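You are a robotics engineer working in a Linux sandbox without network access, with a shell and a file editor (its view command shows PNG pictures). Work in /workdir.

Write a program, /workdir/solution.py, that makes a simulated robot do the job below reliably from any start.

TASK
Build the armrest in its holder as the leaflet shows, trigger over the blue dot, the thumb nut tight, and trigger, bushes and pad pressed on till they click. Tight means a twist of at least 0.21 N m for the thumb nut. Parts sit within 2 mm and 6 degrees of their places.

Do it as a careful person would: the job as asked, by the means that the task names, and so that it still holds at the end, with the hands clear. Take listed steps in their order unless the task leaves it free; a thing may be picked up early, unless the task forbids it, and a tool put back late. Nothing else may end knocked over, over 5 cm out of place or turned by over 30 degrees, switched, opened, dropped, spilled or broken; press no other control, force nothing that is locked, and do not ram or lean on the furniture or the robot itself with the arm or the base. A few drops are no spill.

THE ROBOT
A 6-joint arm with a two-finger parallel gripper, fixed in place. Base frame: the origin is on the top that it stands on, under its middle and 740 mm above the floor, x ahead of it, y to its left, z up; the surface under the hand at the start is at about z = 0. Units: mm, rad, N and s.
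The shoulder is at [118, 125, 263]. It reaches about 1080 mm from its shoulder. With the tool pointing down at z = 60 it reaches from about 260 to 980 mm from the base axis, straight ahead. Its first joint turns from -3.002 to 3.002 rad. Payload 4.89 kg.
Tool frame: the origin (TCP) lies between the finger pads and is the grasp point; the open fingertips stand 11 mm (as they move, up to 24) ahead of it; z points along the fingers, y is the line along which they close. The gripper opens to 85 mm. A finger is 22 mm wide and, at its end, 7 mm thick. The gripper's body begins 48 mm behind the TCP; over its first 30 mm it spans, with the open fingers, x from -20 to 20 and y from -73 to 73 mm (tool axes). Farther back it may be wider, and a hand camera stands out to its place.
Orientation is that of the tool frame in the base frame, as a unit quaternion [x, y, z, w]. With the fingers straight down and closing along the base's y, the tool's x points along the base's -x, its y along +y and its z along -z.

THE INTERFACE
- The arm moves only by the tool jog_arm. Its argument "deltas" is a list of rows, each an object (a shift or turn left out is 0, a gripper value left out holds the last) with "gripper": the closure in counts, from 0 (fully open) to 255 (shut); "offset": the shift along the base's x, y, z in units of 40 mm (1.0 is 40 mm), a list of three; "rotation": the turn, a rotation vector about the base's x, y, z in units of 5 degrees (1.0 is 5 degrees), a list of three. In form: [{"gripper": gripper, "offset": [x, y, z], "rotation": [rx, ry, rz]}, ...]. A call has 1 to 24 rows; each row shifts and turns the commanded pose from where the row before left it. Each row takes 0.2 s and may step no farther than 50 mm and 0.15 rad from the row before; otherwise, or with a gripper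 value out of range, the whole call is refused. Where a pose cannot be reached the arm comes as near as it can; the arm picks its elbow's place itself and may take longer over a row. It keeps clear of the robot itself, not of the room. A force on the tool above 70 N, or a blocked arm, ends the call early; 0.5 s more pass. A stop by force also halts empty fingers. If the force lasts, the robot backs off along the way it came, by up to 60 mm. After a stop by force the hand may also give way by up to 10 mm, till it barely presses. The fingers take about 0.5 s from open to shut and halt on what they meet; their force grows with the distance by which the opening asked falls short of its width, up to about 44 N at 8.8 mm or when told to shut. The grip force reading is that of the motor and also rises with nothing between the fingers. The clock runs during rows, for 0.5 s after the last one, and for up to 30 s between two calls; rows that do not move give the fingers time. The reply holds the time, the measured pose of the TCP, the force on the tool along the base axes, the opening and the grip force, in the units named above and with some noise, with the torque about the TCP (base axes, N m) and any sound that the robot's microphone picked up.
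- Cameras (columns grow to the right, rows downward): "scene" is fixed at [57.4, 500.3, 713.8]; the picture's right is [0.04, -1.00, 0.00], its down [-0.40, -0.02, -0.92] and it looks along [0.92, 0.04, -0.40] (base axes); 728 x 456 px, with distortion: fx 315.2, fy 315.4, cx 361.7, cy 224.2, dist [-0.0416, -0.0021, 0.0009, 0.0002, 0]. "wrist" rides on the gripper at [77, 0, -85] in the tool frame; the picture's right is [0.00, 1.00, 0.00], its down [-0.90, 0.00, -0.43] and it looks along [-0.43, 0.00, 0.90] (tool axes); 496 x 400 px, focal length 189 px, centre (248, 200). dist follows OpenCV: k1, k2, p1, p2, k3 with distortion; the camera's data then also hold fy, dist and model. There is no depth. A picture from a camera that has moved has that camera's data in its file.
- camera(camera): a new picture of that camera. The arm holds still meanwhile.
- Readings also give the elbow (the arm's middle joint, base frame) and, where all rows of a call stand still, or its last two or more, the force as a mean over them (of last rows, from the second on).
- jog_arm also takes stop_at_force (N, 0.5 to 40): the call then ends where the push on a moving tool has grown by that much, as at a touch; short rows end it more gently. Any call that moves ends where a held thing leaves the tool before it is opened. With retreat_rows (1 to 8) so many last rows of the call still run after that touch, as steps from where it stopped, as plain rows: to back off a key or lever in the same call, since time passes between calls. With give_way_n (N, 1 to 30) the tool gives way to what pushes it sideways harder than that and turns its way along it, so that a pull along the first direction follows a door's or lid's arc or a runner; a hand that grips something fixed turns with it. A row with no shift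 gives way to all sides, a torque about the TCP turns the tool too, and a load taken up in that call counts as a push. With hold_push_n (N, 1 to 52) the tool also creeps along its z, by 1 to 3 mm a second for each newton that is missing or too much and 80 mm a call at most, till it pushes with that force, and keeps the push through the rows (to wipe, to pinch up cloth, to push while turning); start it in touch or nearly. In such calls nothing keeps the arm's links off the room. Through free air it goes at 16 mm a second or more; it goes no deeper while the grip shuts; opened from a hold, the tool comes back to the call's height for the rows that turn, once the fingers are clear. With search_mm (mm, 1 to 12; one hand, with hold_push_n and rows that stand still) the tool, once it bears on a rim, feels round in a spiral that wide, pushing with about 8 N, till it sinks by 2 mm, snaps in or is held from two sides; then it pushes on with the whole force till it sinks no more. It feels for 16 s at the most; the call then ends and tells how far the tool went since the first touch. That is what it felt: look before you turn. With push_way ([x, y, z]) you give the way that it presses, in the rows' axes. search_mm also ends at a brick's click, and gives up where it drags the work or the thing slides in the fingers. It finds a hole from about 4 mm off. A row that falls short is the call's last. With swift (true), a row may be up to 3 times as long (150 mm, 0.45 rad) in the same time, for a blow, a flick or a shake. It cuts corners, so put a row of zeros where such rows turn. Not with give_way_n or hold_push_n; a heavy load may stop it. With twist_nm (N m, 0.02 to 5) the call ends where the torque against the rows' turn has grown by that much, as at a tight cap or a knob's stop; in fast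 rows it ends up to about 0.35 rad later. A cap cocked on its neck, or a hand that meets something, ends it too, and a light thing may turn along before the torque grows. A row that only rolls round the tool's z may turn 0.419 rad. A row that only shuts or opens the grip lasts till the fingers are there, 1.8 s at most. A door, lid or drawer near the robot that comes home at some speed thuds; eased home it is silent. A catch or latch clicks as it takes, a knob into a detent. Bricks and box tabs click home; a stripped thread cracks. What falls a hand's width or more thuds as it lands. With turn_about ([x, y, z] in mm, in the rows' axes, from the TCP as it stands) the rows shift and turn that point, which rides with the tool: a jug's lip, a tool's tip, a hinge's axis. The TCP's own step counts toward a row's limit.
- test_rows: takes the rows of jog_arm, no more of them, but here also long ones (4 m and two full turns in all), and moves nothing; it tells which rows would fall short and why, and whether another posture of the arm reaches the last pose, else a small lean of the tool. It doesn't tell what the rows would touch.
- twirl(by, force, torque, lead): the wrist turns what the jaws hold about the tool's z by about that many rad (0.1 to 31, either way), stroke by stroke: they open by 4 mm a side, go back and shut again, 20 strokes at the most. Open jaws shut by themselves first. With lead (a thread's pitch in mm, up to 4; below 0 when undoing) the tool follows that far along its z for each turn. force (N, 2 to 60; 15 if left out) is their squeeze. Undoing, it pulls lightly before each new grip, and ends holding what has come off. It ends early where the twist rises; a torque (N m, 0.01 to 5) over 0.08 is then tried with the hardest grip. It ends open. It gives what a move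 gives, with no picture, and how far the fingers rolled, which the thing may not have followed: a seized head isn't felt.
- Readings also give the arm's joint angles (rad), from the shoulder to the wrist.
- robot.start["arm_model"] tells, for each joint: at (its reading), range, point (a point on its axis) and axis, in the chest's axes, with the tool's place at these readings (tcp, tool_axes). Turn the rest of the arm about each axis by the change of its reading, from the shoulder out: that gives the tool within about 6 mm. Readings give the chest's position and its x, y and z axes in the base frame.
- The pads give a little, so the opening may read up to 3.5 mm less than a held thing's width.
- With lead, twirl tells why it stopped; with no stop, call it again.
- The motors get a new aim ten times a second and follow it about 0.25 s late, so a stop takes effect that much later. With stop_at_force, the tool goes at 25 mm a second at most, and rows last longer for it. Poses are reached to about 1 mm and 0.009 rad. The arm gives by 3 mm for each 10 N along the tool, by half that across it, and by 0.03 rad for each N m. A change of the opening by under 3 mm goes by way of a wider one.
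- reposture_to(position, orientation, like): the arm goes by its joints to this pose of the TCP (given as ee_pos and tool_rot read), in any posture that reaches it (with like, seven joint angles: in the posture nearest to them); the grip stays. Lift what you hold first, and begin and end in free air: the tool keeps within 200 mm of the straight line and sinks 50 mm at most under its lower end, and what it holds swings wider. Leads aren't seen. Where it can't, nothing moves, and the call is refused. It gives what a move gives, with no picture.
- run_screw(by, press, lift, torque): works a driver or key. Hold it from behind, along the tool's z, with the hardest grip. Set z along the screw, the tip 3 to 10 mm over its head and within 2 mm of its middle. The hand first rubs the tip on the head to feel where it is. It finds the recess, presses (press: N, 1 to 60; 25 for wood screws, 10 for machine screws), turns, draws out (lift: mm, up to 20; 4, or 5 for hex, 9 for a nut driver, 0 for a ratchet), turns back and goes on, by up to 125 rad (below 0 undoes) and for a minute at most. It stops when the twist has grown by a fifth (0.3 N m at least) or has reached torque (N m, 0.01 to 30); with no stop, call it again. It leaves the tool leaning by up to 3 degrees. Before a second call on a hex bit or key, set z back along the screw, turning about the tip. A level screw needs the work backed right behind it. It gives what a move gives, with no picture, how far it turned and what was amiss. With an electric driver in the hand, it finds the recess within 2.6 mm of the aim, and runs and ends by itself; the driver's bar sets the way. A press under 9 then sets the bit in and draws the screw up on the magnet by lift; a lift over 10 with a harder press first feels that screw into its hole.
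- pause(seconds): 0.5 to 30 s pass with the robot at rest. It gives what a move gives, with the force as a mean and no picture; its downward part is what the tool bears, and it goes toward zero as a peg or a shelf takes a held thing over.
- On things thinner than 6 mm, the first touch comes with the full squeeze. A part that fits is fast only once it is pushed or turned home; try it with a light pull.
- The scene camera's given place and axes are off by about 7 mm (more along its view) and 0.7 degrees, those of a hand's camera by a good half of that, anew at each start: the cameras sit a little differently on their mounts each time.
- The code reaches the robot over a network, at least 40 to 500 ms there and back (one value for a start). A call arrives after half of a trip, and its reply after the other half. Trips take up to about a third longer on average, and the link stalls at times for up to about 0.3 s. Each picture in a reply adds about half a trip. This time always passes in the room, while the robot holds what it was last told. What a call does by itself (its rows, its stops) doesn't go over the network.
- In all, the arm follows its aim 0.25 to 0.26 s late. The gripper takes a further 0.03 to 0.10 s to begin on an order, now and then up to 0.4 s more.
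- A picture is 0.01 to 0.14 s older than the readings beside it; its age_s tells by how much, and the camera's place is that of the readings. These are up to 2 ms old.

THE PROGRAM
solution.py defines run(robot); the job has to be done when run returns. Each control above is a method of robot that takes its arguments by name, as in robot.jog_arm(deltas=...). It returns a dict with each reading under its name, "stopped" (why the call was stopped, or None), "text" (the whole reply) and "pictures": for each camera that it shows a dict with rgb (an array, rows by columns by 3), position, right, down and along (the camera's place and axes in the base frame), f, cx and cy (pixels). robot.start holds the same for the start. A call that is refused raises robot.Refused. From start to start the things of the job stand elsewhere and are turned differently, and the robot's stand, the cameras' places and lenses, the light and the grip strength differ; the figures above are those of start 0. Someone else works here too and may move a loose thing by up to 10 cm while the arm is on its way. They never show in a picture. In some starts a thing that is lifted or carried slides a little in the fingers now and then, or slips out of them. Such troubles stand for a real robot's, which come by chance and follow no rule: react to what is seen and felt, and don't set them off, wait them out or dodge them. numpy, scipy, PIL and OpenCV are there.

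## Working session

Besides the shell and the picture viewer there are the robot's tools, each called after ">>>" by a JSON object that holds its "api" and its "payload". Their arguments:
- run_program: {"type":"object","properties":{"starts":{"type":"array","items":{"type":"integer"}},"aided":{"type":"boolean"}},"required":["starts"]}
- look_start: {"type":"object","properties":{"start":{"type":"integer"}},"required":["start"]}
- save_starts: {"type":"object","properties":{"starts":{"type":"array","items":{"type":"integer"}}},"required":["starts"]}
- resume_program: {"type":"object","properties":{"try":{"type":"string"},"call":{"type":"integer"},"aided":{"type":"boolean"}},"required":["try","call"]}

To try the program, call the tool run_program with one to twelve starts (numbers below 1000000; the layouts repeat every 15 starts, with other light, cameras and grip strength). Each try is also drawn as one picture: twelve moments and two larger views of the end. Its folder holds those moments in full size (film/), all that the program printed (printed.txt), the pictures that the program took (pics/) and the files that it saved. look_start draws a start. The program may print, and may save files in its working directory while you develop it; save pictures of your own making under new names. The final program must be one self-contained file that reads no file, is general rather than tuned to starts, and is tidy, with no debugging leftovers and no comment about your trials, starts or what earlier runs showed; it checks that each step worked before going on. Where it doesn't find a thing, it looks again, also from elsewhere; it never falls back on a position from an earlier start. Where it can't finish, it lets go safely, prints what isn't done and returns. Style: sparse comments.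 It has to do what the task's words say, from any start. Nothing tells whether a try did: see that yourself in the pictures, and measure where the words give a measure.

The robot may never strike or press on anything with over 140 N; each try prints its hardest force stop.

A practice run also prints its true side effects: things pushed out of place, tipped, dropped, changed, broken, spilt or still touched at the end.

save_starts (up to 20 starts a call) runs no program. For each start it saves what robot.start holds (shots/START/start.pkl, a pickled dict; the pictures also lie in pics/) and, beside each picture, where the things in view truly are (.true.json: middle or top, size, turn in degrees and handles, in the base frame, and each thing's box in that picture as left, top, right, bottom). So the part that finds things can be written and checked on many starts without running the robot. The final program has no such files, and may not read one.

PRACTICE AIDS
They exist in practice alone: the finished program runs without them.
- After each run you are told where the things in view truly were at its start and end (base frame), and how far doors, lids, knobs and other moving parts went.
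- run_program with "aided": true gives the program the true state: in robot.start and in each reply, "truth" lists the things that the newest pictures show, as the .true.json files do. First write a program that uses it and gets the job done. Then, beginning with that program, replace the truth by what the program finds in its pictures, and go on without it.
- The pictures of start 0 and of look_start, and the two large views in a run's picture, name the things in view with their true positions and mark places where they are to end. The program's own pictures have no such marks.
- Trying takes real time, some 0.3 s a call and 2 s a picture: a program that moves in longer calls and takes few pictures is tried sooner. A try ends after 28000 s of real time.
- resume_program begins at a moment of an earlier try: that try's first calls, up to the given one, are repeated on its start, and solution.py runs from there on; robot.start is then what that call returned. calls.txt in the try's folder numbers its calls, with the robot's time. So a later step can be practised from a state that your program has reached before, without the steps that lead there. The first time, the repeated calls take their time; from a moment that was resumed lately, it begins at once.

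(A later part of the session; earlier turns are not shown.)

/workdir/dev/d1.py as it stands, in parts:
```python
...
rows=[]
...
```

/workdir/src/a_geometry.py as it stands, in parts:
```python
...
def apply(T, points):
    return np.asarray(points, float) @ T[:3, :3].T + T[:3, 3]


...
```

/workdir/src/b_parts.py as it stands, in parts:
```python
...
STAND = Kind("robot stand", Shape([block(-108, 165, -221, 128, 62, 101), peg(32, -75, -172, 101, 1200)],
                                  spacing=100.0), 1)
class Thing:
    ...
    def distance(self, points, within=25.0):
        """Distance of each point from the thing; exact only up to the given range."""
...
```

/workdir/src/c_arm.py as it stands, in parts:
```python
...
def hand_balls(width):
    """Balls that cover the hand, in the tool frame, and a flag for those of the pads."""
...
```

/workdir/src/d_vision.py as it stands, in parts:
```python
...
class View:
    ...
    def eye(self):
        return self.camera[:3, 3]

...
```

```bash
cd /workdir; cat >> dev/d1.py <<'E'
np.set_printoptions(linewidth=220,suppress=True)
K={k:M[:,i] for i,k in enumerate(keys)}
left=L==1
def rule(name,c):
    global left
    print(name,'explains',(left&c).sum(),'kills ok',((L==0)&c).sum()); left=left&~c
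print(np.histogram(np.minimum(K['fore-base'],K['wrist-base'])[left],np.arange(88,130,3)))
rule('base',np.minimum(K['fore-base'],K['wrist-base'])<106)
print(np.histogram(K['hand-plate'][left],np.arange(-15,70,5)))
rule('hand-plate',K['hand-plate']<5)
rule('pole',np.minimum(K['fore-pole'],K['wrist-pole'])<12)
idx=np.flatnonzero(left)
for i in idx[np.argsort(K['hand-plate'][idx])]:
    T=rows[i][1]; c,r,_=hand_balls(85); st=Thing(STAND,np.eye(4)); d=st.shape.solids[0].distance(apply(T,c))-r
    print(np.round(T[:3,3]),np.round(Q[i],1),'hp',round(K['hand-plate'][i]),np.round(c[d.argmin()]),{k:round(K[k][i]) for k in ['cam-plate','hand-base','cam-base','cam-upper','hand-upper','fore-base','wrist-pole','wrist-plate','cam-fore','wrist-upper']}.values())
E
python3 dev/d1.py | tail -n +21 | sed 's/dict_values//' | head -120
```

```text
(array([ 1,  9, 54, 78, 70, 17,  6,  6,  9,  4,  0,  5,  1]), array([ 88,  91,  94,  97, 100, 103, 106, 109, 112, 115, 118, 121, 124, 127]))
base explains 229 kills ok 2
(array([ 7, 11, 20,  3,  1,  2,  0,  2,  4,  0,  0,  0,  3,  3,  4,  4]), array([-15, -10,  -5,   0,   5,  10,  15,  20,  25,  30,  35,  40,  45,  50,  55,  60,  65]))
hand-plate explains 41 kills ok 0
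pole explains 15 kills ok 0
[ 229. -122.   27.] [-1.5  0.4  2.6  2.2  1.5 -2.2] hp 6 [ 83.   0. -95.] ([-22, 157, 221, 282, 196, 174, 55, 87, 203, 137])
[174.  73.  97.] [-0.4 -0.1  2.7  1.9  1.7 -1.3] hp 12 [-11.  42.  11.] ([57, 117, 106, 148, 94, 130, 203, 159, 139, 102])
[ 201. -162.  127.] [-1.7 -0.5  2.7  2.   1.5  0.4] hp 13 [-11. -42.  11.] ([113, 146, 181, 83, 133, 113, 37, 224, 208, 85])
[218.  33. 112.] [-0.7 -0.3  2.7  1.9  1.6  1.7] hp 23 [  0. -42.  11.] ([122, 130, 233, 161, 91, 123, 153, 197, 239, 96])
[ 131. -354.   87.] [-1.4  0.9  2.7  4.2  2.2  2.2] hp 24 [   0.    0. -112.] ([86, 231, 349, 297, 118, 112, 65, 19, 191, 115])
[190.  30. 122.] [-0.2 -0.1  2.7  1.9  1.9  2. ] hp 25 [ 11. -42.  11.] ([88, 97, 219, 189, 113, 150, 231, 190, 223, 119])
[194.  63. 123.] [-0.1 -0.4  2.8  2.   1.8  1.4] hp 26 [ 11. -42.  11.] ([67, 96, 197, 133, 106, 109, 191, 212, 215, 82])
[172. -25. 148.] [-0.8 -0.5  2.7  1.8  1.9 -2.9] hp 26 [-11. -42.  11.] ([72, 82, 199, 198, 92, 130, 137, 226, 200, 104])
[ 140. -104.  149.] [-1.1 -0.2  2.7  1.8  2.1 -0.8] hp 27 [-11. -50.  11.] ([146, 88, 118, 164, 122, 151, 114, 205, 82, 121])
[215. -99. 151.] [-1.3 -0.7  2.8  1.9  1.6 -2. ] hp 46 [11. 42. 11.] ([117, 116, 168, 177, 92, 110, 81, 249, 175, 84])
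[ 141. -209.  177.] [-2.1 -0.6  2.6  1.8  1.4 -1.4] hp 49 [ 11. -50.  11.] ([130, 185, 146, 138, 93, 159, 14, 271, 169, 129])
[192. -37. 166.] [-0.1 -0.4  2.8  2.   2.3 -2. ] hp 49 [-11. -42.  11.] ([137, 86, 186, 225, 133, 108, 196, 201, 118, 81])
[182.  30. 195.] [-0.2 -0.3  2.5  1.5  1.9 -2.3] hp 51 [ 11. -50.  11.] ([117, 84, 204, 226, 123, 198, 256, 250, 166, 168])
[270. -38. 166.] [-0.9 -0.7  2.8  2.   1.6  0.6] hp 55 [ 11. -50.  11.] ([133, 139, 180, 83, 126, 109, 110, 255, 207, 82])
[ 224. -440.   60.] [-1.3  0.8  2.5  4.   1.9 -1.3] hp 55 [   0.    0. -195.] ([116, 293, 349, 345, 181, 190, 99, 15, 114, 182])
[198. 104. 175.] [-0.2 -0.7  2.7  1.7  1.6 -2.3] hp 58 [-11. -42.  11.] ([122, 109, 186, 183, 90, 148, 173, 272, 197, 121])
[ 232. -124.  162.] [-1.6 -0.2  2.6  1.6  1.4 -2.4] hp 62 [ 83.   0. -95.] ([60, 147, 206, 197, 93, 183, 18, 228, 217, 153])
[220. -81. 169.] [-1.2 -0.6  2.6  1.8  1.6  0.6] hp 64 [-11. -42.  11.] ([151, 119, 170, 77, 122, 153, 83, 265, 201, 124])
[258.  61. 176.] [-0.4 -0.8  2.7  1.9  1.6  0.6] hp 65 [-11. -42.  11.] ([143, 133, 175, 74, 119, 116, 137, 265, 206, 89])
[257.  89. 122.] [-0.7 -0.2  2.7  1.8  1.3 -0.5] hp 65 [ 11. -50.  11.] ([102, 177, 130, 72, 136, 143, 173, 192, 174, 114])
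[ 185. -103.  185.] [-1.1 -0.7  2.7  1.8  1.8  1.8] hp 66 [11. 50. 11.] ([123, 116, 219, 153, 90, 137, 86, 274, 224, 109])
[ 277. -115.  192.] [-1.3 -0.8  2.7  1.9  1.4  0.2] hp 70 [-11. -50.  11.] ([164, 177, 173, 75, 135, 137, 78, 280, 201, 108])
[277. -65. 181.] [-0.8 -0.7  2.7  2.1  1.6 -0.1] hp 72 [ 11. -50.  11.] ([140, 182, 129, 76, 144, 114, 110, 259, 162, 85])
[ 254. -481.   67.] [-1.6  0.8  2.5  4.1  1.3  1.6] hp 76 [   0.    0. -225.] ([157, 289, 442, 344, 177, 194, 48, -3, 256, 186])
[377. 323.  51.] [ 0.1  1.   2.7  4.2  0.9 -1.4] hp 77 [   0.    0. -255.] ([178, 228, 342, 307, 127, 113, 251, -7, 221, 128])
[263.  82. 191.] [-0.3 -0.8  2.7  1.9  1.6  0.1] hp 80 [  6. -42.  11.] ([158, 168, 140, 66, 137, 135, 152, 280, 176, 106])
[264.  74. 187.] [-0.4 -0.7  2.7  1.8  1.5 -1.4] hp 80 [11. 42. 11.] ([148, 173, 135, 137, 90, 143, 143, 283, 160, 114])
[200.   7. 217.] [-0.8 -0.5  2.5  1.4  1.7  0.7] hp 80 [-11.  50.  11.] ([197, 92, 176, 93, 93, 206, 160, 290, 199, 178])
[ 231. -142.  193.] [-1.3 -0.7  2.7  1.9  1.6  0.1] hp 81 [-11. -42.  11.] ([160, 171, 144, 71, 141, 138, 77, 282, 177, 109])
[209. -25. 202.] [-0.5 -0.7  2.7  1.8  1.9  1.3] hp 81 [ 0. 42. 11.] ([135, 89, 176, 107, 112, 146, 142, 283, 202, 117])
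[ 141. -184.  199.] [-1.7 -0.8  2.7  1.9  1.7  0.2] hp 81 [-11.  50.  11.] ([166, 150, 140, 71, 140, 147, 59, 290, 175, 117])
[257. -72. 193.] [-1.  -0.8  2.7  1.9  1.6 -1.2] hp 82 [ 6. 42. 11.] ([160, 170, 121, 132, 92, 133, 99, 282, 146, 105])
[ 197. -144.  196.] [-1.5 -0.9  2.7  1.8  1.6 -2.9] hp 84 [-11.  42.  11.] ([163, 134, 226, 195, 89, 131, 87, 285, 222, 105])
[ 149. -186.  200.] [-1.8 -0.9  2.7  1.8  1.6  2.1] hp 88 [-11.  42.  11.] ([167, 147, 253, 187, 94, 138, 75, 289, 246, 110])
[ 218. -428.   22.] [-1.2  0.9  2.4  3.7  2.3  0.3] hp 89 [ 83.   0. -95.] ([60, 355, 342, 382, 245, 237, 168, -2, 107, 222])
[ 234. -158.  216.] [-1.5 -1.1  2.8  1.9  1.5 -1.4] hp 90 [11. 50. 11.] ([169, 169, 133, 134, 87, 108, 110, 264, 163, 82])
[ 395. -394.   26.] [-1.2  0.8  2.4  3.9  1.4  1.8] hp 91 [   0.    0. -255.] ([228, 320, 462, 381, 209, 215, 139, 8, 255, 202])
[235. 160. 228.] [ 0.8 -0.3  2.5  1.9  2.2 -0.3] hp 92 [-11.  50.  11.] ([210, 206, 176, 197, 215, 213, 329, 285, 87, 176])
[261. -79. 200.] [-1.1 -0.7  2.6  1.8  1.5  1.8] hp 95 [-11. -42.  11.] ([167, 168, 263, 185, 93, 165, 91, 298, 246, 134])
[263.   8. 226.] [-1.  -0.8  2.6  1.4  1.4 -0.7] hp 95 [-11. -50.  11.] ([199, 175, 117, 69, 98, 185, 97, 317, 165, 158])
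[ 492. -129.   72.] [-1.   0.9  2.7  4.2  0.9 -0.4] hp 95 [   0.    0. -255.] ([178, 228, 299, 286, 127, 113, 128, 24, 215, 118])
[442.  31.  34.] [-0.1  0.9  2.7  4.2  1.8  1.9] hp 104 [   0.    0. -255.] ([237, 233, 360, 310, 124, 114, 238, 10, 223, 121])
[264. -36. 218.] [-0.9 -0.9  2.6  1.8  1.6 -0.4] hp 106 [-11. -42.  11.] ([185, 177, 113, 73, 129, 155, 109, 307, 154, 126])
[264.  61. 219.] [-0.4 -0.8  2.6  1.8  1.6  1.9] hp 107 [-11. -42.  11.] ([186, 159, 260, 190, 94, 158, 141, 308, 245, 128])
[272.  34. 219.] [-0.5 -0.8  2.6  1.8  1.6  1.4] hp 108 [-11. -42.  11.] ([186, 147, 242, 154, 93, 160, 133, 308, 235, 129])
[244.  55. 222.] [-0.5 -1.   2.6  1.7  1.6 -0.8] hp 110 [-11.  42.  11.] ([189, 164, 94, 85, 88, 154, 126, 311, 143, 126])
[293. -25. 226.] [-0.8 -0.9  2.7  1.9  1.5 -0.3] hp 111 [ 11. -50.  11.] ([179, 188, 130, 70, 138, 144, 113, 297, 167, 114])
[ 232. -155.  232.] [-1.5 -0.9  2.6  1.8  1.5  0.2] hp 114 [ 11. -50.  11.] ([192, 163, 165, 77, 138, 155, 88, 310, 193, 125])
[247.  95. 226.] [-0.2 -0.9  2.6  1.7  1.6 -2. ] hp 115 [-11.  42.  11.] ([193, 136, 186, 191, 92, 164, 150, 315, 181, 134])
[273.  33. 228.] [-0.5 -0.8  2.6  1.8  1.6  1.8] hp 116 [-11. -42.  11.] ([195, 165, 259, 182, 93, 167, 133, 317, 243, 136])
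[179. -79. 247.] [-0.5 -0.6  2.6  1.6  2.2  1.7] hp 116 [11. 50. 11.] ([140, 89, 166, 133, 138, 179, 163, 296, 188, 150])
[247. -55. 228.] [-1.  -1.   2.6  1.7  1.6  0.6] hp 117 [-11. -42.  11.] ([195, 120, 179, 80, 102, 162, 104, 317, 207, 133])
[166. -92. 257.] [-0.4 -0.8  2.7  1.7  2.4  2.6] hp 118 [ 11. -50.  11.] ([145, 88, 192, 201, 125, 145, 145, 280, 181, 119])
[ 233. -113.  231.] [-1.3 -0.9  2.6  1.7  1.6  0.1] hp 120 [-11.  42.  11.] ([198, 150, 149, 72, 136, 168, 89, 320, 181, 137])
[481.  -2.  19.] [-0.8  0.9  2.7  3.9  0.9 -2.6] hp 122 [   0.    0. -255.] ([262, 239, 376, 328, 153, 110, 160, 19, 260, 113])
[263.  66. 234.] [-0.4 -0.9  2.6  1.7  1.6  1.4] hp 122 [-11. -42.  11.] ([201, 145, 244, 156, 91, 172, 142, 323, 235, 141])
[253. -53. 236.] [-1.  -0.9  2.6  1.7  1.6  0.1] hp 124 [ 6. 42. 11.] ([203, 144, 143, 68, 130, 170, 104, 325, 178, 140])
[378. -88.  42.] [-0.2  0.9  2.7  4.   2.2 -2.5] hp 125 [   0.    0. -255.] ([210, 243, 318, 294, 142, 112, 226, 17, 147, 114])
[ 224. -113.  238.] [-1.3 -0.9  2.6  1.7  1.6 -2.2] hp 126 [-11.  42.  11.] ([205, 124, 192, 192, 89, 171, 92, 327, 193, 141])
[174. -49. 250.] [-0.5 -0.5  2.5  1.4  2.1  2.6] hp 127 [ 11. -50.  11.] ([137, 89, 210, 194, 101, 206, 185, 305, 203, 177])
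[494. 104.  43.] [-0.4  1.   2.7  4.1  0.9  1.2] hp 128 [   0.    0. -255.] ([223, 233, 357, 270, 134, 115, 205, 9, 262, 126])
[306. -80. 234.] [-1.5 -0.4  2.5  1.3  1.1 -2.2] hp 132 [ 83.   0. -95.] ([114, 191, 192, 146, 83, 211, 44, 276, 230, 182])
[296. 254. 266.] [ 0.7 -0.3  2.4  2.3  1.9  2.3] hp 136 [  6. -50.  11.] ([215, 290, 386, 366, 280, 232, 334, 315, 220, 189])
[ 174. -247.  275.] [-2.2 -1.   2.6  1.5  1.1  0.5] hp 143 [-11. -50.  11.] ([254, 186, 242, 137, 90, 184, 96, 344, 234, 156])
[ 146. -175.  259.] [-2.  -1.   2.5  1.5  1.5 -2.7] hp 144 [11. 50. 11.] ([218, 124, 219, 192, 93, 191, 95, 353, 224, 163])
[212. 163. 269.] [-0.3 -1.1  2.5  1.3  1.3  2. ] hp 144 [-11.  50.  11.] ([249, 166, 271, 184, 89, 194, 123, 355, 263, 167])
[ 104. -201.  258.] [-2.1 -0.9  2.5  1.6  1.6  1.7] hp 146 [-11.  42.  11.] ([225, 158, 260, 180, 88, 190, 74, 347, 242, 159])
[ 196. -137.  275.] [-1.3 -1.1  2.6  1.7  1.7 -1.6] hp 150 [-11.  50.  11.] ([250, 128, 159, 182, 89, 168, 115, 325, 148, 137])
[ 237. -100.  263.] [-1.2 -0.9  2.5  1.6  1.6  1.3] hp 151 [-11.  42.  11.] ([230, 138, 239, 150, 88, 194, 93, 352, 231, 163])
[265. -72. 302.] [-1.6 -0.5  2.3  1.   1.3 -0.9] hp 156 [-11. -50.  11.] ([259, 189, 163, 114, 88, 255, 29, 350, 171, 227])
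[ 183. -156.  268.] [-1.6 -0.9  2.5  1.6  1.6  1.2] hp 157 [-11.  42.  11.] ([235, 134, 234, 145, 88, 198, 85, 357, 229, 167])
[ 162. -174.  270.] [-1.8 -0.9  2.5  1.6  1.6 -1.6] hp 158 [-11.  42.  11.] ([237, 150, 165, 176, 88, 199, 80, 359, 160, 168])
[ 203. -137.  270.] [-1.5 -1.   2.5  1.6  1.6  2. ] hp 158 [-11.  42.  11.] ([237, 163, 266, 195, 90, 199, 89, 359, 246, 168])
[ 101. -430.   74.] [-1.9  0.5  2.   1.9  1.4 -1.7] hp 158 [11. 50. 11.] ([198, 381, 425, 430, 364, 335, 147, 175, 186, 285])
[ 159. -174.  273.] [-1.8 -0.9  2.5  1.6  1.6 -1.9] hp 161 [-11.  42.  11.] ([240, 139, 181, 189, 89, 201, 83, 362, 172, 170])
[168.  87. 292.] [ 0.4 -0.8  2.5  1.4  2.   1.6] hp 166 [11. 50. 11.] ([216, 93, 198, 140, 122, 221, 202, 370, 207, 189])
[264.  56. 309.] [-0.9 -0.6  2.3  1.1  1.3 -0.6] hp 171 [-11. -50.  11.] ([288, 173, 185, 121, 85, 259, 127, 379, 170, 229])
[235.  -8. 288.] [-0.9 -1.1  2.5  1.4  1.6 -0.6] hp 176 [-11.  42.  11.] ([255, 157, 128, 107, 85, 211, 113, 377, 147, 181])
[227. 177. 306.] [-0.3 -0.7  2.4  1.1  1.2  0.6] hp 186 [-11.  50.  11.] ([303, 180, 277, 178, 87, 251, 188, 375, 234, 221])
[166. -37. 318.] [-0.8 -1.   2.4  1.3  1.9  2.5] hp 193 [ 11. -50.  11.] ([250, 103, 220, 186, 93, 236, 115, 400, 217, 205])
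[237. -36. 309.] [-1.  -1.   2.4  1.4  1.6  2.3] hp 197 [-11.  42.  11.] ([276, 176, 272, 208, 88, 231, 109, 398, 246, 198])
[221.  87. 314.] [-0.4 -1.   2.4  1.4  1.6  2.2] hp 199 [11. 50. 11.] ([279, 177, 277, 208, 87, 240, 130, 408, 248, 207])
[185. -52. 318.] [-1.3 -1.1  2.4  1.3  1.7 -0.1] hp 199 [-11.  50.  11.] ([289, 109, 161, 117, 83, 239, 117, 409, 152, 208])
[166. -89. 321.] [-1.5 -1.1  2.4  1.3  1.7 -0.2] hp 202 [-11.  50.  11.] ([292, 117, 160, 123, 87, 240, 117, 411, 148, 209])
[180.  57. 327.] [-0.4 -1.   2.4  1.2  1.7 -2. ] hp 206 [-11. -50.  11.] ([298, 103, 190, 206, 86, 251, 122, 422, 170, 219])
[213.  57. 320.] [-0.6 -1.1  2.4  1.3  1.6 -0.6] hp 208 [-11.  42.  11.] ([287, 149, 150, 128, 80, 239, 113, 409, 146, 207])
[234. -61. 328.] [-1.2 -1.1  2.4  1.4  1.6  1.8] hp 214 [-11. -50.  11.] ([297, 166, 277, 202, 89, 242, 111, 413, 245, 208])
[215.  78. 327.] [-0.4 -1.1  2.4  1.3  1.6  2.2] hp 215 [-11.  42.  11.] ([294, 175, 275, 209, 86, 244, 119, 416, 246, 211])
[213. -25. 333.] [-0.9 -1.1  2.4  1.3  1.7  1.9] hp 217 [ 11. -50.  11.] ([291, 142, 260, 192, 85, 247, 113, 419, 238, 214])
[259.  61. 351.] [-1.1 -0.8  2.3  0.9  1.3 -2. ] hp 219 [ 11. -50.  11.] ([264, 198, 172, 145, 78, 276, 95, 427, 210, 246])
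[230. 105. 349.] [-0.8 -1.   2.3  1.   1.3 -1.8] hp 222 [ 11. -50.  11.] ([283, 198, 164, 144, 80, 271, 113, 438, 195, 241])
[187.  99. 336.] [-0.3 -1.1  2.4  1.2  1.6 -2.3] hp 224 [-11.  42.  11.] ([303, 126, 207, 204, 81, 251, 111, 425, 200, 219])
[196.  72. 336.] [-0.6 -1.2  2.4  1.2  1.6 -0.7] hp 224 [-11.  42.  11.] ([303, 147, 160, 140, 78, 252, 109, 425, 144, 221])
[241.  29. 342.] [-0.9 -1.   2.3  1.2  1.5 -2.2] hp 227 [ 11. -50.  11.] ([293, 151, 204, 193, 81, 264, 111, 438, 204, 232])
[217. -61. 339.] [-1.3 -1.1  2.3  1.3  1.6  2.1] hp 227 [-11.  42.  11.] ([306, 172, 276, 208, 86, 253, 116, 428, 246, 220])
[344. 205. 368.] [ 0.6 -0.4  2.2  2.   2.1  1.5] hp 247 [ 11. -50.  11.] ([275, 300, 363, 343, 316, 294, 353, 405, 192, 247])
```

```bash
cd /workdir; ls; wc -l src/*.py dev/*.py; cat src/a_geometry.py src/b_parts.py
```

```text
dev
pics
runs
shots
solution.py
src
start0
v
  189 src/a_geometry.py
  157 src/b_parts.py
  211 src/c_arm.py
  174 src/d_vision.py
  251 src/f_plan.py
   89 src/g_skills.py
   61 dev/base0.py
   43 dev/d1.py
   13 dev/d2.py
   14 dev/e1.py
   44 dev/e2.py
   27 dev/e3.py
   14 dev/f1.py
   16 dev/f2.py
   14 dev/f3.py
   15 dev/f4.py
   16 dev/f5.py
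   24 dev/f6.py
   14 dev/f7.py
   12 dev/f8.py
   73 dev/harness.py
  106 dev/mdl.py
   36 dev/p1.py
    8 dev/sh.py
   14 dev/t1.py
   15 dev/t2.py
   15 dev/tr.py
   17 dev/vz.py
 1682 total
"""Builds the armrest in its holder, from parts that lie about on the table.

The hand camera finds each part by its colour and fits a model of it to the edges in several
pictures. Grips and paths are planned against those models, and each part is felt into its place.
Units are mm, rad and N. A pose is a 4 x 4 matrix.
"""
import itertools

import cv2
import numpy as np
from scipy import ndimage
from scipy.spatial import ConvexHull
from scipy.spatial.transform import Rotation

cv2.setNumThreads(1)
X, Y, Z = np.eye(3)
DEG = np.pi / 180


# ---------------------------------------------------------------- geometry

def norm(v):
    return np.linalg.norm(v, axis=-1)


def unit(v):
    v = np.asarray(v, float)
    return v / (norm(v)[..., None] + 1e-12)


def turn(vector):
    return cv2.Rodrigues(np.asarray(vector, float).reshape(3, 1))[0]


def turn_of(R):
    return Rotation.from_matrix(R).as_rotvec()


def turn_between(a, b):
    axis = np.cross(a, b)
    if norm(axis) < 1e-9:
        axis = 1e-9 * unit(np.cross(a, [0.3, 0.5, 0.8]))
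    return turn(unit(axis * 1e9) * np.arctan2(norm(axis), np.dot(a, b)))


def angle_between(a, b):
    return np.arccos(np.clip(np.sum(unit(a) * unit(b), -1), -1, 1))


def pose(p=(0, 0, 0), R=None):
    T = np.eye(4)
    T[:3, 3] = p
    if R is not None:
        T[:3, :3] = R
    return T


def inverse(T):
    return pose(-T[:3, 3] @ T[:3, :3], T[:3, :3].T)


def apply(T, points):
    return np.asarray(points, float) @ T[:3, :3].T + T[:3, 3]


def shifted(T, offset):
    return pose(offset) @ T


def turned(T, vector, centre):
    R = turn(vector)
    return pose(centre + R @ (T[:3, 3] - centre), R @ T[:3, :3])


def circle(radius, x=0.0, y=0.0, count=24):
    a = np.arange(count) * 2 * np.pi / count
    return np.stack([x + radius * np.cos(a), y + radius * np.sin(a)], 1)


def rectangle(length, width, x=0.0, y=0.0, radius=0.0):
    steps = np.linspace(0, np.pi / 2, 4 if radius < 10 else 6) if radius else [0.0]
    return np.array([[x + sx * (length / 2 - radius) + radius * np.cos(a + k * np.pi / 2),
                      y + sy * (width / 2 - radius) + radius * np.sin(a + k * np.pi / 2)]
                     for k, (sx, sy) in enumerate([(1, 1), (-1, 1), (-1, -1), (1, -1)]) for a in steps])


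def at_height(outline, z):
    return np.column_stack([outline, np.full(len(outline), float(z))])


class Solid:
    """A convex body."""

    def __init__(self, corners, colour=None):
        self.corners = np.asarray(corners, float)
        self.colour = colour
        self.hull = ConvexHull(self.corners)
        equations = self.hull.equations
        self.planes = equations[np.unique(np.round(equations, 4) + 0.0, axis=0, return_index=True)[1]]
        self.middle = (self.corners.min(0) + self.corners.max(0)) / 2
        self.radius = norm(self.corners - self.middle).max()

    def edges(self):
        normals, found = self.hull.equations[:, :3], {}
        for i, (triangle, others) in enumerate(zip(self.hull.simplices, self.hull.neighbors)):
            for k, j in enumerate(others):
                if i < j and normals[i] @ normals[j] < 0.99999:
                    found[tuple(sorted(np.delete(triangle, k)))] = normals[i], normals[j]
        return [(self.corners[a], self.corners[b], *found[a, b]) for a, b in sorted(found)]

    def distance(self, points):
        return (points @ self.planes[:, :3].T + self.planes[:, 3]).max(-1)

    def hides(self, points, eye):
        """Whether the body stands between the eye and each point."""
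        start = points @ self.planes[:, :3].T + self.planes[:, 3] + 0.15
        rate = (eye - points) @ self.planes[:, :3].T
        t = -start / np.where(np.abs(rate) < 1e-9, 1e-9, rate)
        enter = np.where(rate <= -1e-9, t, 0).max(1)
        leave = np.where(rate > -1e-9, t, 1).min(1)
        return leave > np.maximum(enter, 0) + 1e-4


def prism(outline, bottom, top, colour=None):
    return Solid(np.vstack([at_height(outline, bottom), at_height(outline, top)]), colour)


def loft(levels, colour=None):
    return Solid(np.vstack([at_height(outline, z) for outline, z in levels]), colour)


def mark(outline, z, up=1):
    """A closed line on a level face, such as the rim of a hole."""
    return at_height(outline, z), Z * up


class Shape:
    """Convex bodies and marks, with points along all edges that may show in a picture."""

    def __init__(self, solids, marks=(), spacing=3.0):
        self.solids = solids
        self.corners = np.vstack([s.corners for s in solids])
        self.low, self.high = self.corners.min(0), self.corners.max(0)
        self.middle = (self.low + self.high) / 2
        self.radius = norm(self.corners - self.middle).max()
        edges = [edge for s in solids for edge in s.edges()]
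        for line, normal in marks:
            ends = zip(line, np.roll(line, -1, 0)) if len(line) > 2 else [line]
            edges += [(a, b, normal, normal) for a, b in ends]
        rows = []
        for a, b, n1, n2 in edges:
            count = max(1, int(round(norm(b - a) / spacing)))
            weight = min(1.0, norm(b - a) / count / spacing)
            rows += [[*(a + (b - a) * (i + 0.5) / count), *unit(b - a), *n1, *n2, weight] for i in range(count)]
        rows = np.array(rows)
        p, n1, n2 = rows[:, :3], rows[:, 6:9], rows[:, 9:12]
        square = np.abs(np.sum(n1 * n2, 1)) < 0.1
        seam = square & ~self.contains(p + 0.1 * (n1 + n2)) & (
            self.contains(p + 0.1 * (n1 - n2)) | self.contains(p + 0.1 * (n2 - n1)))
        self.keep = ~seam
        rows = rows[self.keep]
        self.points, self.tangents, self.n1, self.n2 = (rows[:, i:i + 3] for i in (0, 3, 6, 9))
        self.weights = rows[:, 12]
        cosine = np.sum(self.n1 * self.n2, 1)
        self.sharp = (cosine < 0.8) | (cosine > 0.99999)

    def distance(self, points):
        return np.min([s.distance(points) for s in self.solids], 0)

    def contains(self, points):
        return self.distance(points) < 0

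    def hides(self, points, eye):
        hidden = np.zeros(len(points), bool)
        rays = points - eye
        for s in self.solids:
            t = np.clip(rays @ (s.middle - eye) / np.sum(rays * rays, 1), 0, 1)
            near = ~hidden & (norm(eye + t[:, None] * rays - s.middle) < s.radius)
            if near.any():
                hidden[near] = s.hides(points[near], eye)
        return hidden

    def visible_edges(self, eye):
        """Indices of the edge points that the eye sees, and whether each is on an outline."""
        rays = eye - self.points
        front1, front2 = np.sum(rays * self.n1, 1) > 0, np.sum(rays * self.n2, 1) > 0
        index = np.flatnonzero((front1 != front2) | (self.sharp & front1))
        index = index[~self.hides(self.points[index], eye)]
        return index, (front1 != front2)[index]


# ---------------------------------------------------------------- the things of the job
# A part's frame has its origin under its middle and z up, as it is built in. The holder's x
# points at the blue dot and the sleeve's x at the trigger's window.

BOARD_TOP = 12.0
HOLDER_PLATE_TOP = 8.0
SOCKET_TOP = 40.0
HEAD_TOP = 87.0
STUD_TOP = 112.0
WINDOW_X, PLUNGER_X, PIN_X, DOT_X = 80.0, 28.0, 50.0, 47.0


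def block(x0, x1, y0, y1, z0, z1, colour=None):
    return prism(rectangle(x1 - x0, y1 - y0, (x0 + x1) / 2, (y0 + y1) / 2), z0, z1, colour)


def peg(radius, x, y, z0, z1, colour=None):
    return prism(circle(radius, x, y, 12), z0, z1, colour)


def disc(radius, height, bore, colour):
    rims = [mark(circle(bore, count=16), height), mark(circle(bore, count=16), 0, -1)]
    return Shape([prism(circle(radius, count=28), 0.2, height - 0.1, colour)], rims, 2.0)


def column_shape():
    body = loft([(rectangle(45.6, 20.8, radius=3), 0), (rectangle(45.6, 20.8, radius=3), 118.5),
                 (rectangle(42.6, 17.8, radius=1.5), 120)], "chrome")
    return Shape([body])


def sleeve_shape():
    bars = [(68, 73.6, -14, 14), (86.4, 92, -14, 14), (73.6, 86.4, -14, -8.35), (73.6, 86.4, 8.35, 14)]
    solids = [prism(rectangle(57.4, 33.3, radius=4), 0, 72, "black"),
              block(-44.8, 68, -21.8, 21.8, 72, HEAD_TOP, "black"),
              peg(4, 0, 0, HEAD_TOP, STUD_TOP - 0.7, "steel")]
    solids += [block(*bar, 72, HEAD_TOP, "black") for bar in bars]
    return Shape(solids, [mark(circle(6.25, x), HEAD_TOP) for x in (-PLUNGER_X, PLUNGER_X)])


def trigger_shape():
    return Shape([prism(rectangle(11.6, 15.5), 0.3, 35, "blue"),
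                  prism(rectangle(17.7, 23.5, radius=2.5), 35, 42.7, "blue")], spacing=2.0)


def plunger_shape():
    ball = loft([(circle(3.3, count=10), 12), (circle(2.3, count=10), 14), (circle(0.8, count=10), 15)], "steel")
    return Shape([prism(circle(5.9, count=20), 0.3, 12, "brass"), ball], spacing=1.5)


def plate_shape():
    holes = [mark(circle(r, x, count=14), z, up) for r, x in [(3.95, -PLUNGER_X), (4.55, 0), (3.95, PLUNGER_X)]
             for z, up in [(7, 1), (0.2, -1)]]
    pins = [peg(4, x, 0, 7, 17.6, "steel") for x in (-PIN_X, PIN_X)]
    return Shape([block(-65, 65, -22, 22, 0.2, 7, "steel")] + pins, holes)


def pad_shape():
    levels = [(3, 0), (0, 3.3), (0, 22.3), (0.8, 26), (3.5, 29)]
    return Shape([loft([(rectangle(220 - 2 * i, 56 - 2 * i, radius=21 - i), z) for i, z in levels], "black")],
                 spacing=5.0)


def holder_shape():
    solids = [block(-69.7, 69.7, -41.9, 41.9, 0.3, HOLDER_PLATE_TOP, "steel"),
              prism(rectangle(64.3, 39.3, radius=1.5), HOLDER_PLATE_TOP, SOCKET_TOP, "steel")]
    solids += [peg(4.9, x, y, HOLDER_PLATE_TOP, 10.3, "steel") for x in (-59, 59) for y in (-31.5, 31.5)]
    marks = [mark(circle(8, DOT_X), HOLDER_PLATE_TOP), mark(rectangle(49.5, 24.5), SOCKET_TOP)]
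    return Shape(solids, marks, 4.0)


def parts_board_shape():
    solids = [block(-125, 125, -115, 115, 0.7, 11.5, "wood"), block(-101.5, -78.5, -93.5, -66.5, 11.5, 28, "wood")]
    for x, y, radius, shoulder, top in [(-90, -5, 7, 24, 28), (-30, -5, 8, 18, 23), (30, -5, 8, 18, 27),
                                        (90, -5, 8, 18, 27), (90, -80, 9.5, 24, 29)]:
        solids += [peg(radius, x, y, 11.5, shoulder, "wood"), peg(3.4, x, y, shoulder, top, "wood")]
    for side in (-1, 1):
        solids += [peg(12, 30 * side, -80, 11.5, 15, "wood"),
                   block(40 * side - 5, 40 * side + 5, 60, 100, 11.5, 24, "wood")]
    return Shape(solids, spacing=6.0)


def sleeve_board_shape():
    return Shape([block(-125, 125, -110, 110, 0.7, 11.5, "wood"), block(56, 114.5, 52.5, 84.5, 11.5, 37, "wood")],
                 [mark(rectangle(48, 23, 85.3, 68.5), 37)], 6.0)


def leaflet_shape():
    return Shape([Solid([[x, y, z] for x in (-210, 210) for y, z in [(-96, 0), (92, 265), (97, 262), (97, 0)]],
                        "white")], spacing=12.0)


class Kind:
    """A sort of thing. Its symmetry is 1, 2 (a half turn about z) or 0 (round)."""

    def __init__(self, name, shape, symmetry, count=1, reversible=False):
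        self.name, self.shape, self.symmetry = name, shape, symmetry
        self.count, self.reversible = count, reversible
        self.colour = shape.solids[0].colour


COLUMN = Kind("column", column_shape(), 2)
SLEEVE = Kind("sleeve", sleeve_shape(), 1)
TRIGGER = Kind("trigger", trigger_shape(), 2)
PLUNGER = Kind("ball plunger", plunger_shape(), 0, count=2)
RING = Kind("glide ring", disc(17.9, 4, 4.6, "white"), 0, reversible=True)
PLATE = Kind("swivel plate", plate_shape(), 2)
WASHER = Kind("washer", disc(11.8, 2.5, 4.8, "steel"), 0, reversible=True)
NUT = Kind("thumb nut", disc(14, 12, 4.6, "brass"), 0, reversible=True)
BUSH = Kind("pad bush", disc(14.9, 16, 4.4, "orange"), 0, count=2, reversible=True)
PAD = Kind("arm pad", pad_shape(), 2)
PARTS = [COLUMN, SLEEVE, TRIGGER, PLUNGER, RING, PLATE, WASHER, NUT, BUSH, PAD]

HOLDER = Kind("holder", holder_shape(), 1)
PARTS_BOARD = Kind("parts board", parts_board_shape(), 1)
SLEEVE_BOARD = Kind("sleeve board", sleeve_board_shape(), 1)
LEAFLET = Kind("leaflet", leaflet_shape(), 1)
TIN = Kind("grease tin", Shape([prism(circle(44), 0, 72, "blue")], spacing=6.0), 0)
CARTON = Kind("carton", Shape([block(-70, 70, -50, 50, 0, 70, "wood")], spacing=6.0), 2)
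STAND = Kind("robot stand", Shape([block(-108, 165, -221, 128, 62, 101), peg(32, -75, -172, 101, 1200)],
                                  spacing=100.0), 1)


class Thing:
    def __init__(self, kind, T):
        self.kind, self.shape, self.pose = kind, kind.shape, T
        self.built_in = False

    @property
    def middle(self):
        return apply(self.pose, self.shape.middle)

    @property
    def up(self):
        return self.pose[:3, 2]

    @property
    def corners(self):
        return apply(self.pose, self.shape.corners)

    def distance(self, points, within=25.0):
        """Distance of each point from the thing; exact only up to the given range."""
        result = np.full(len(points), float(within))
        local = apply(inverse(self.pose), points)
        near = np.flatnonzero(((local > self.shape.low - within) & (local < self.shape.high + within)).all(1))
        local = local[near]
        for solid in self.shape.solids if len(near) else []:
            close = norm(local - solid.middle) < solid.radius + within
            if close.any():
                result[near[close]] = np.minimum(result[near[close]], solid.distance(local[close]))
        return result

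    def hides(self, points, eye):
        back = inverse(self.pose)
        return self.shape.hides(apply(back, points), apply(back, eye))
```

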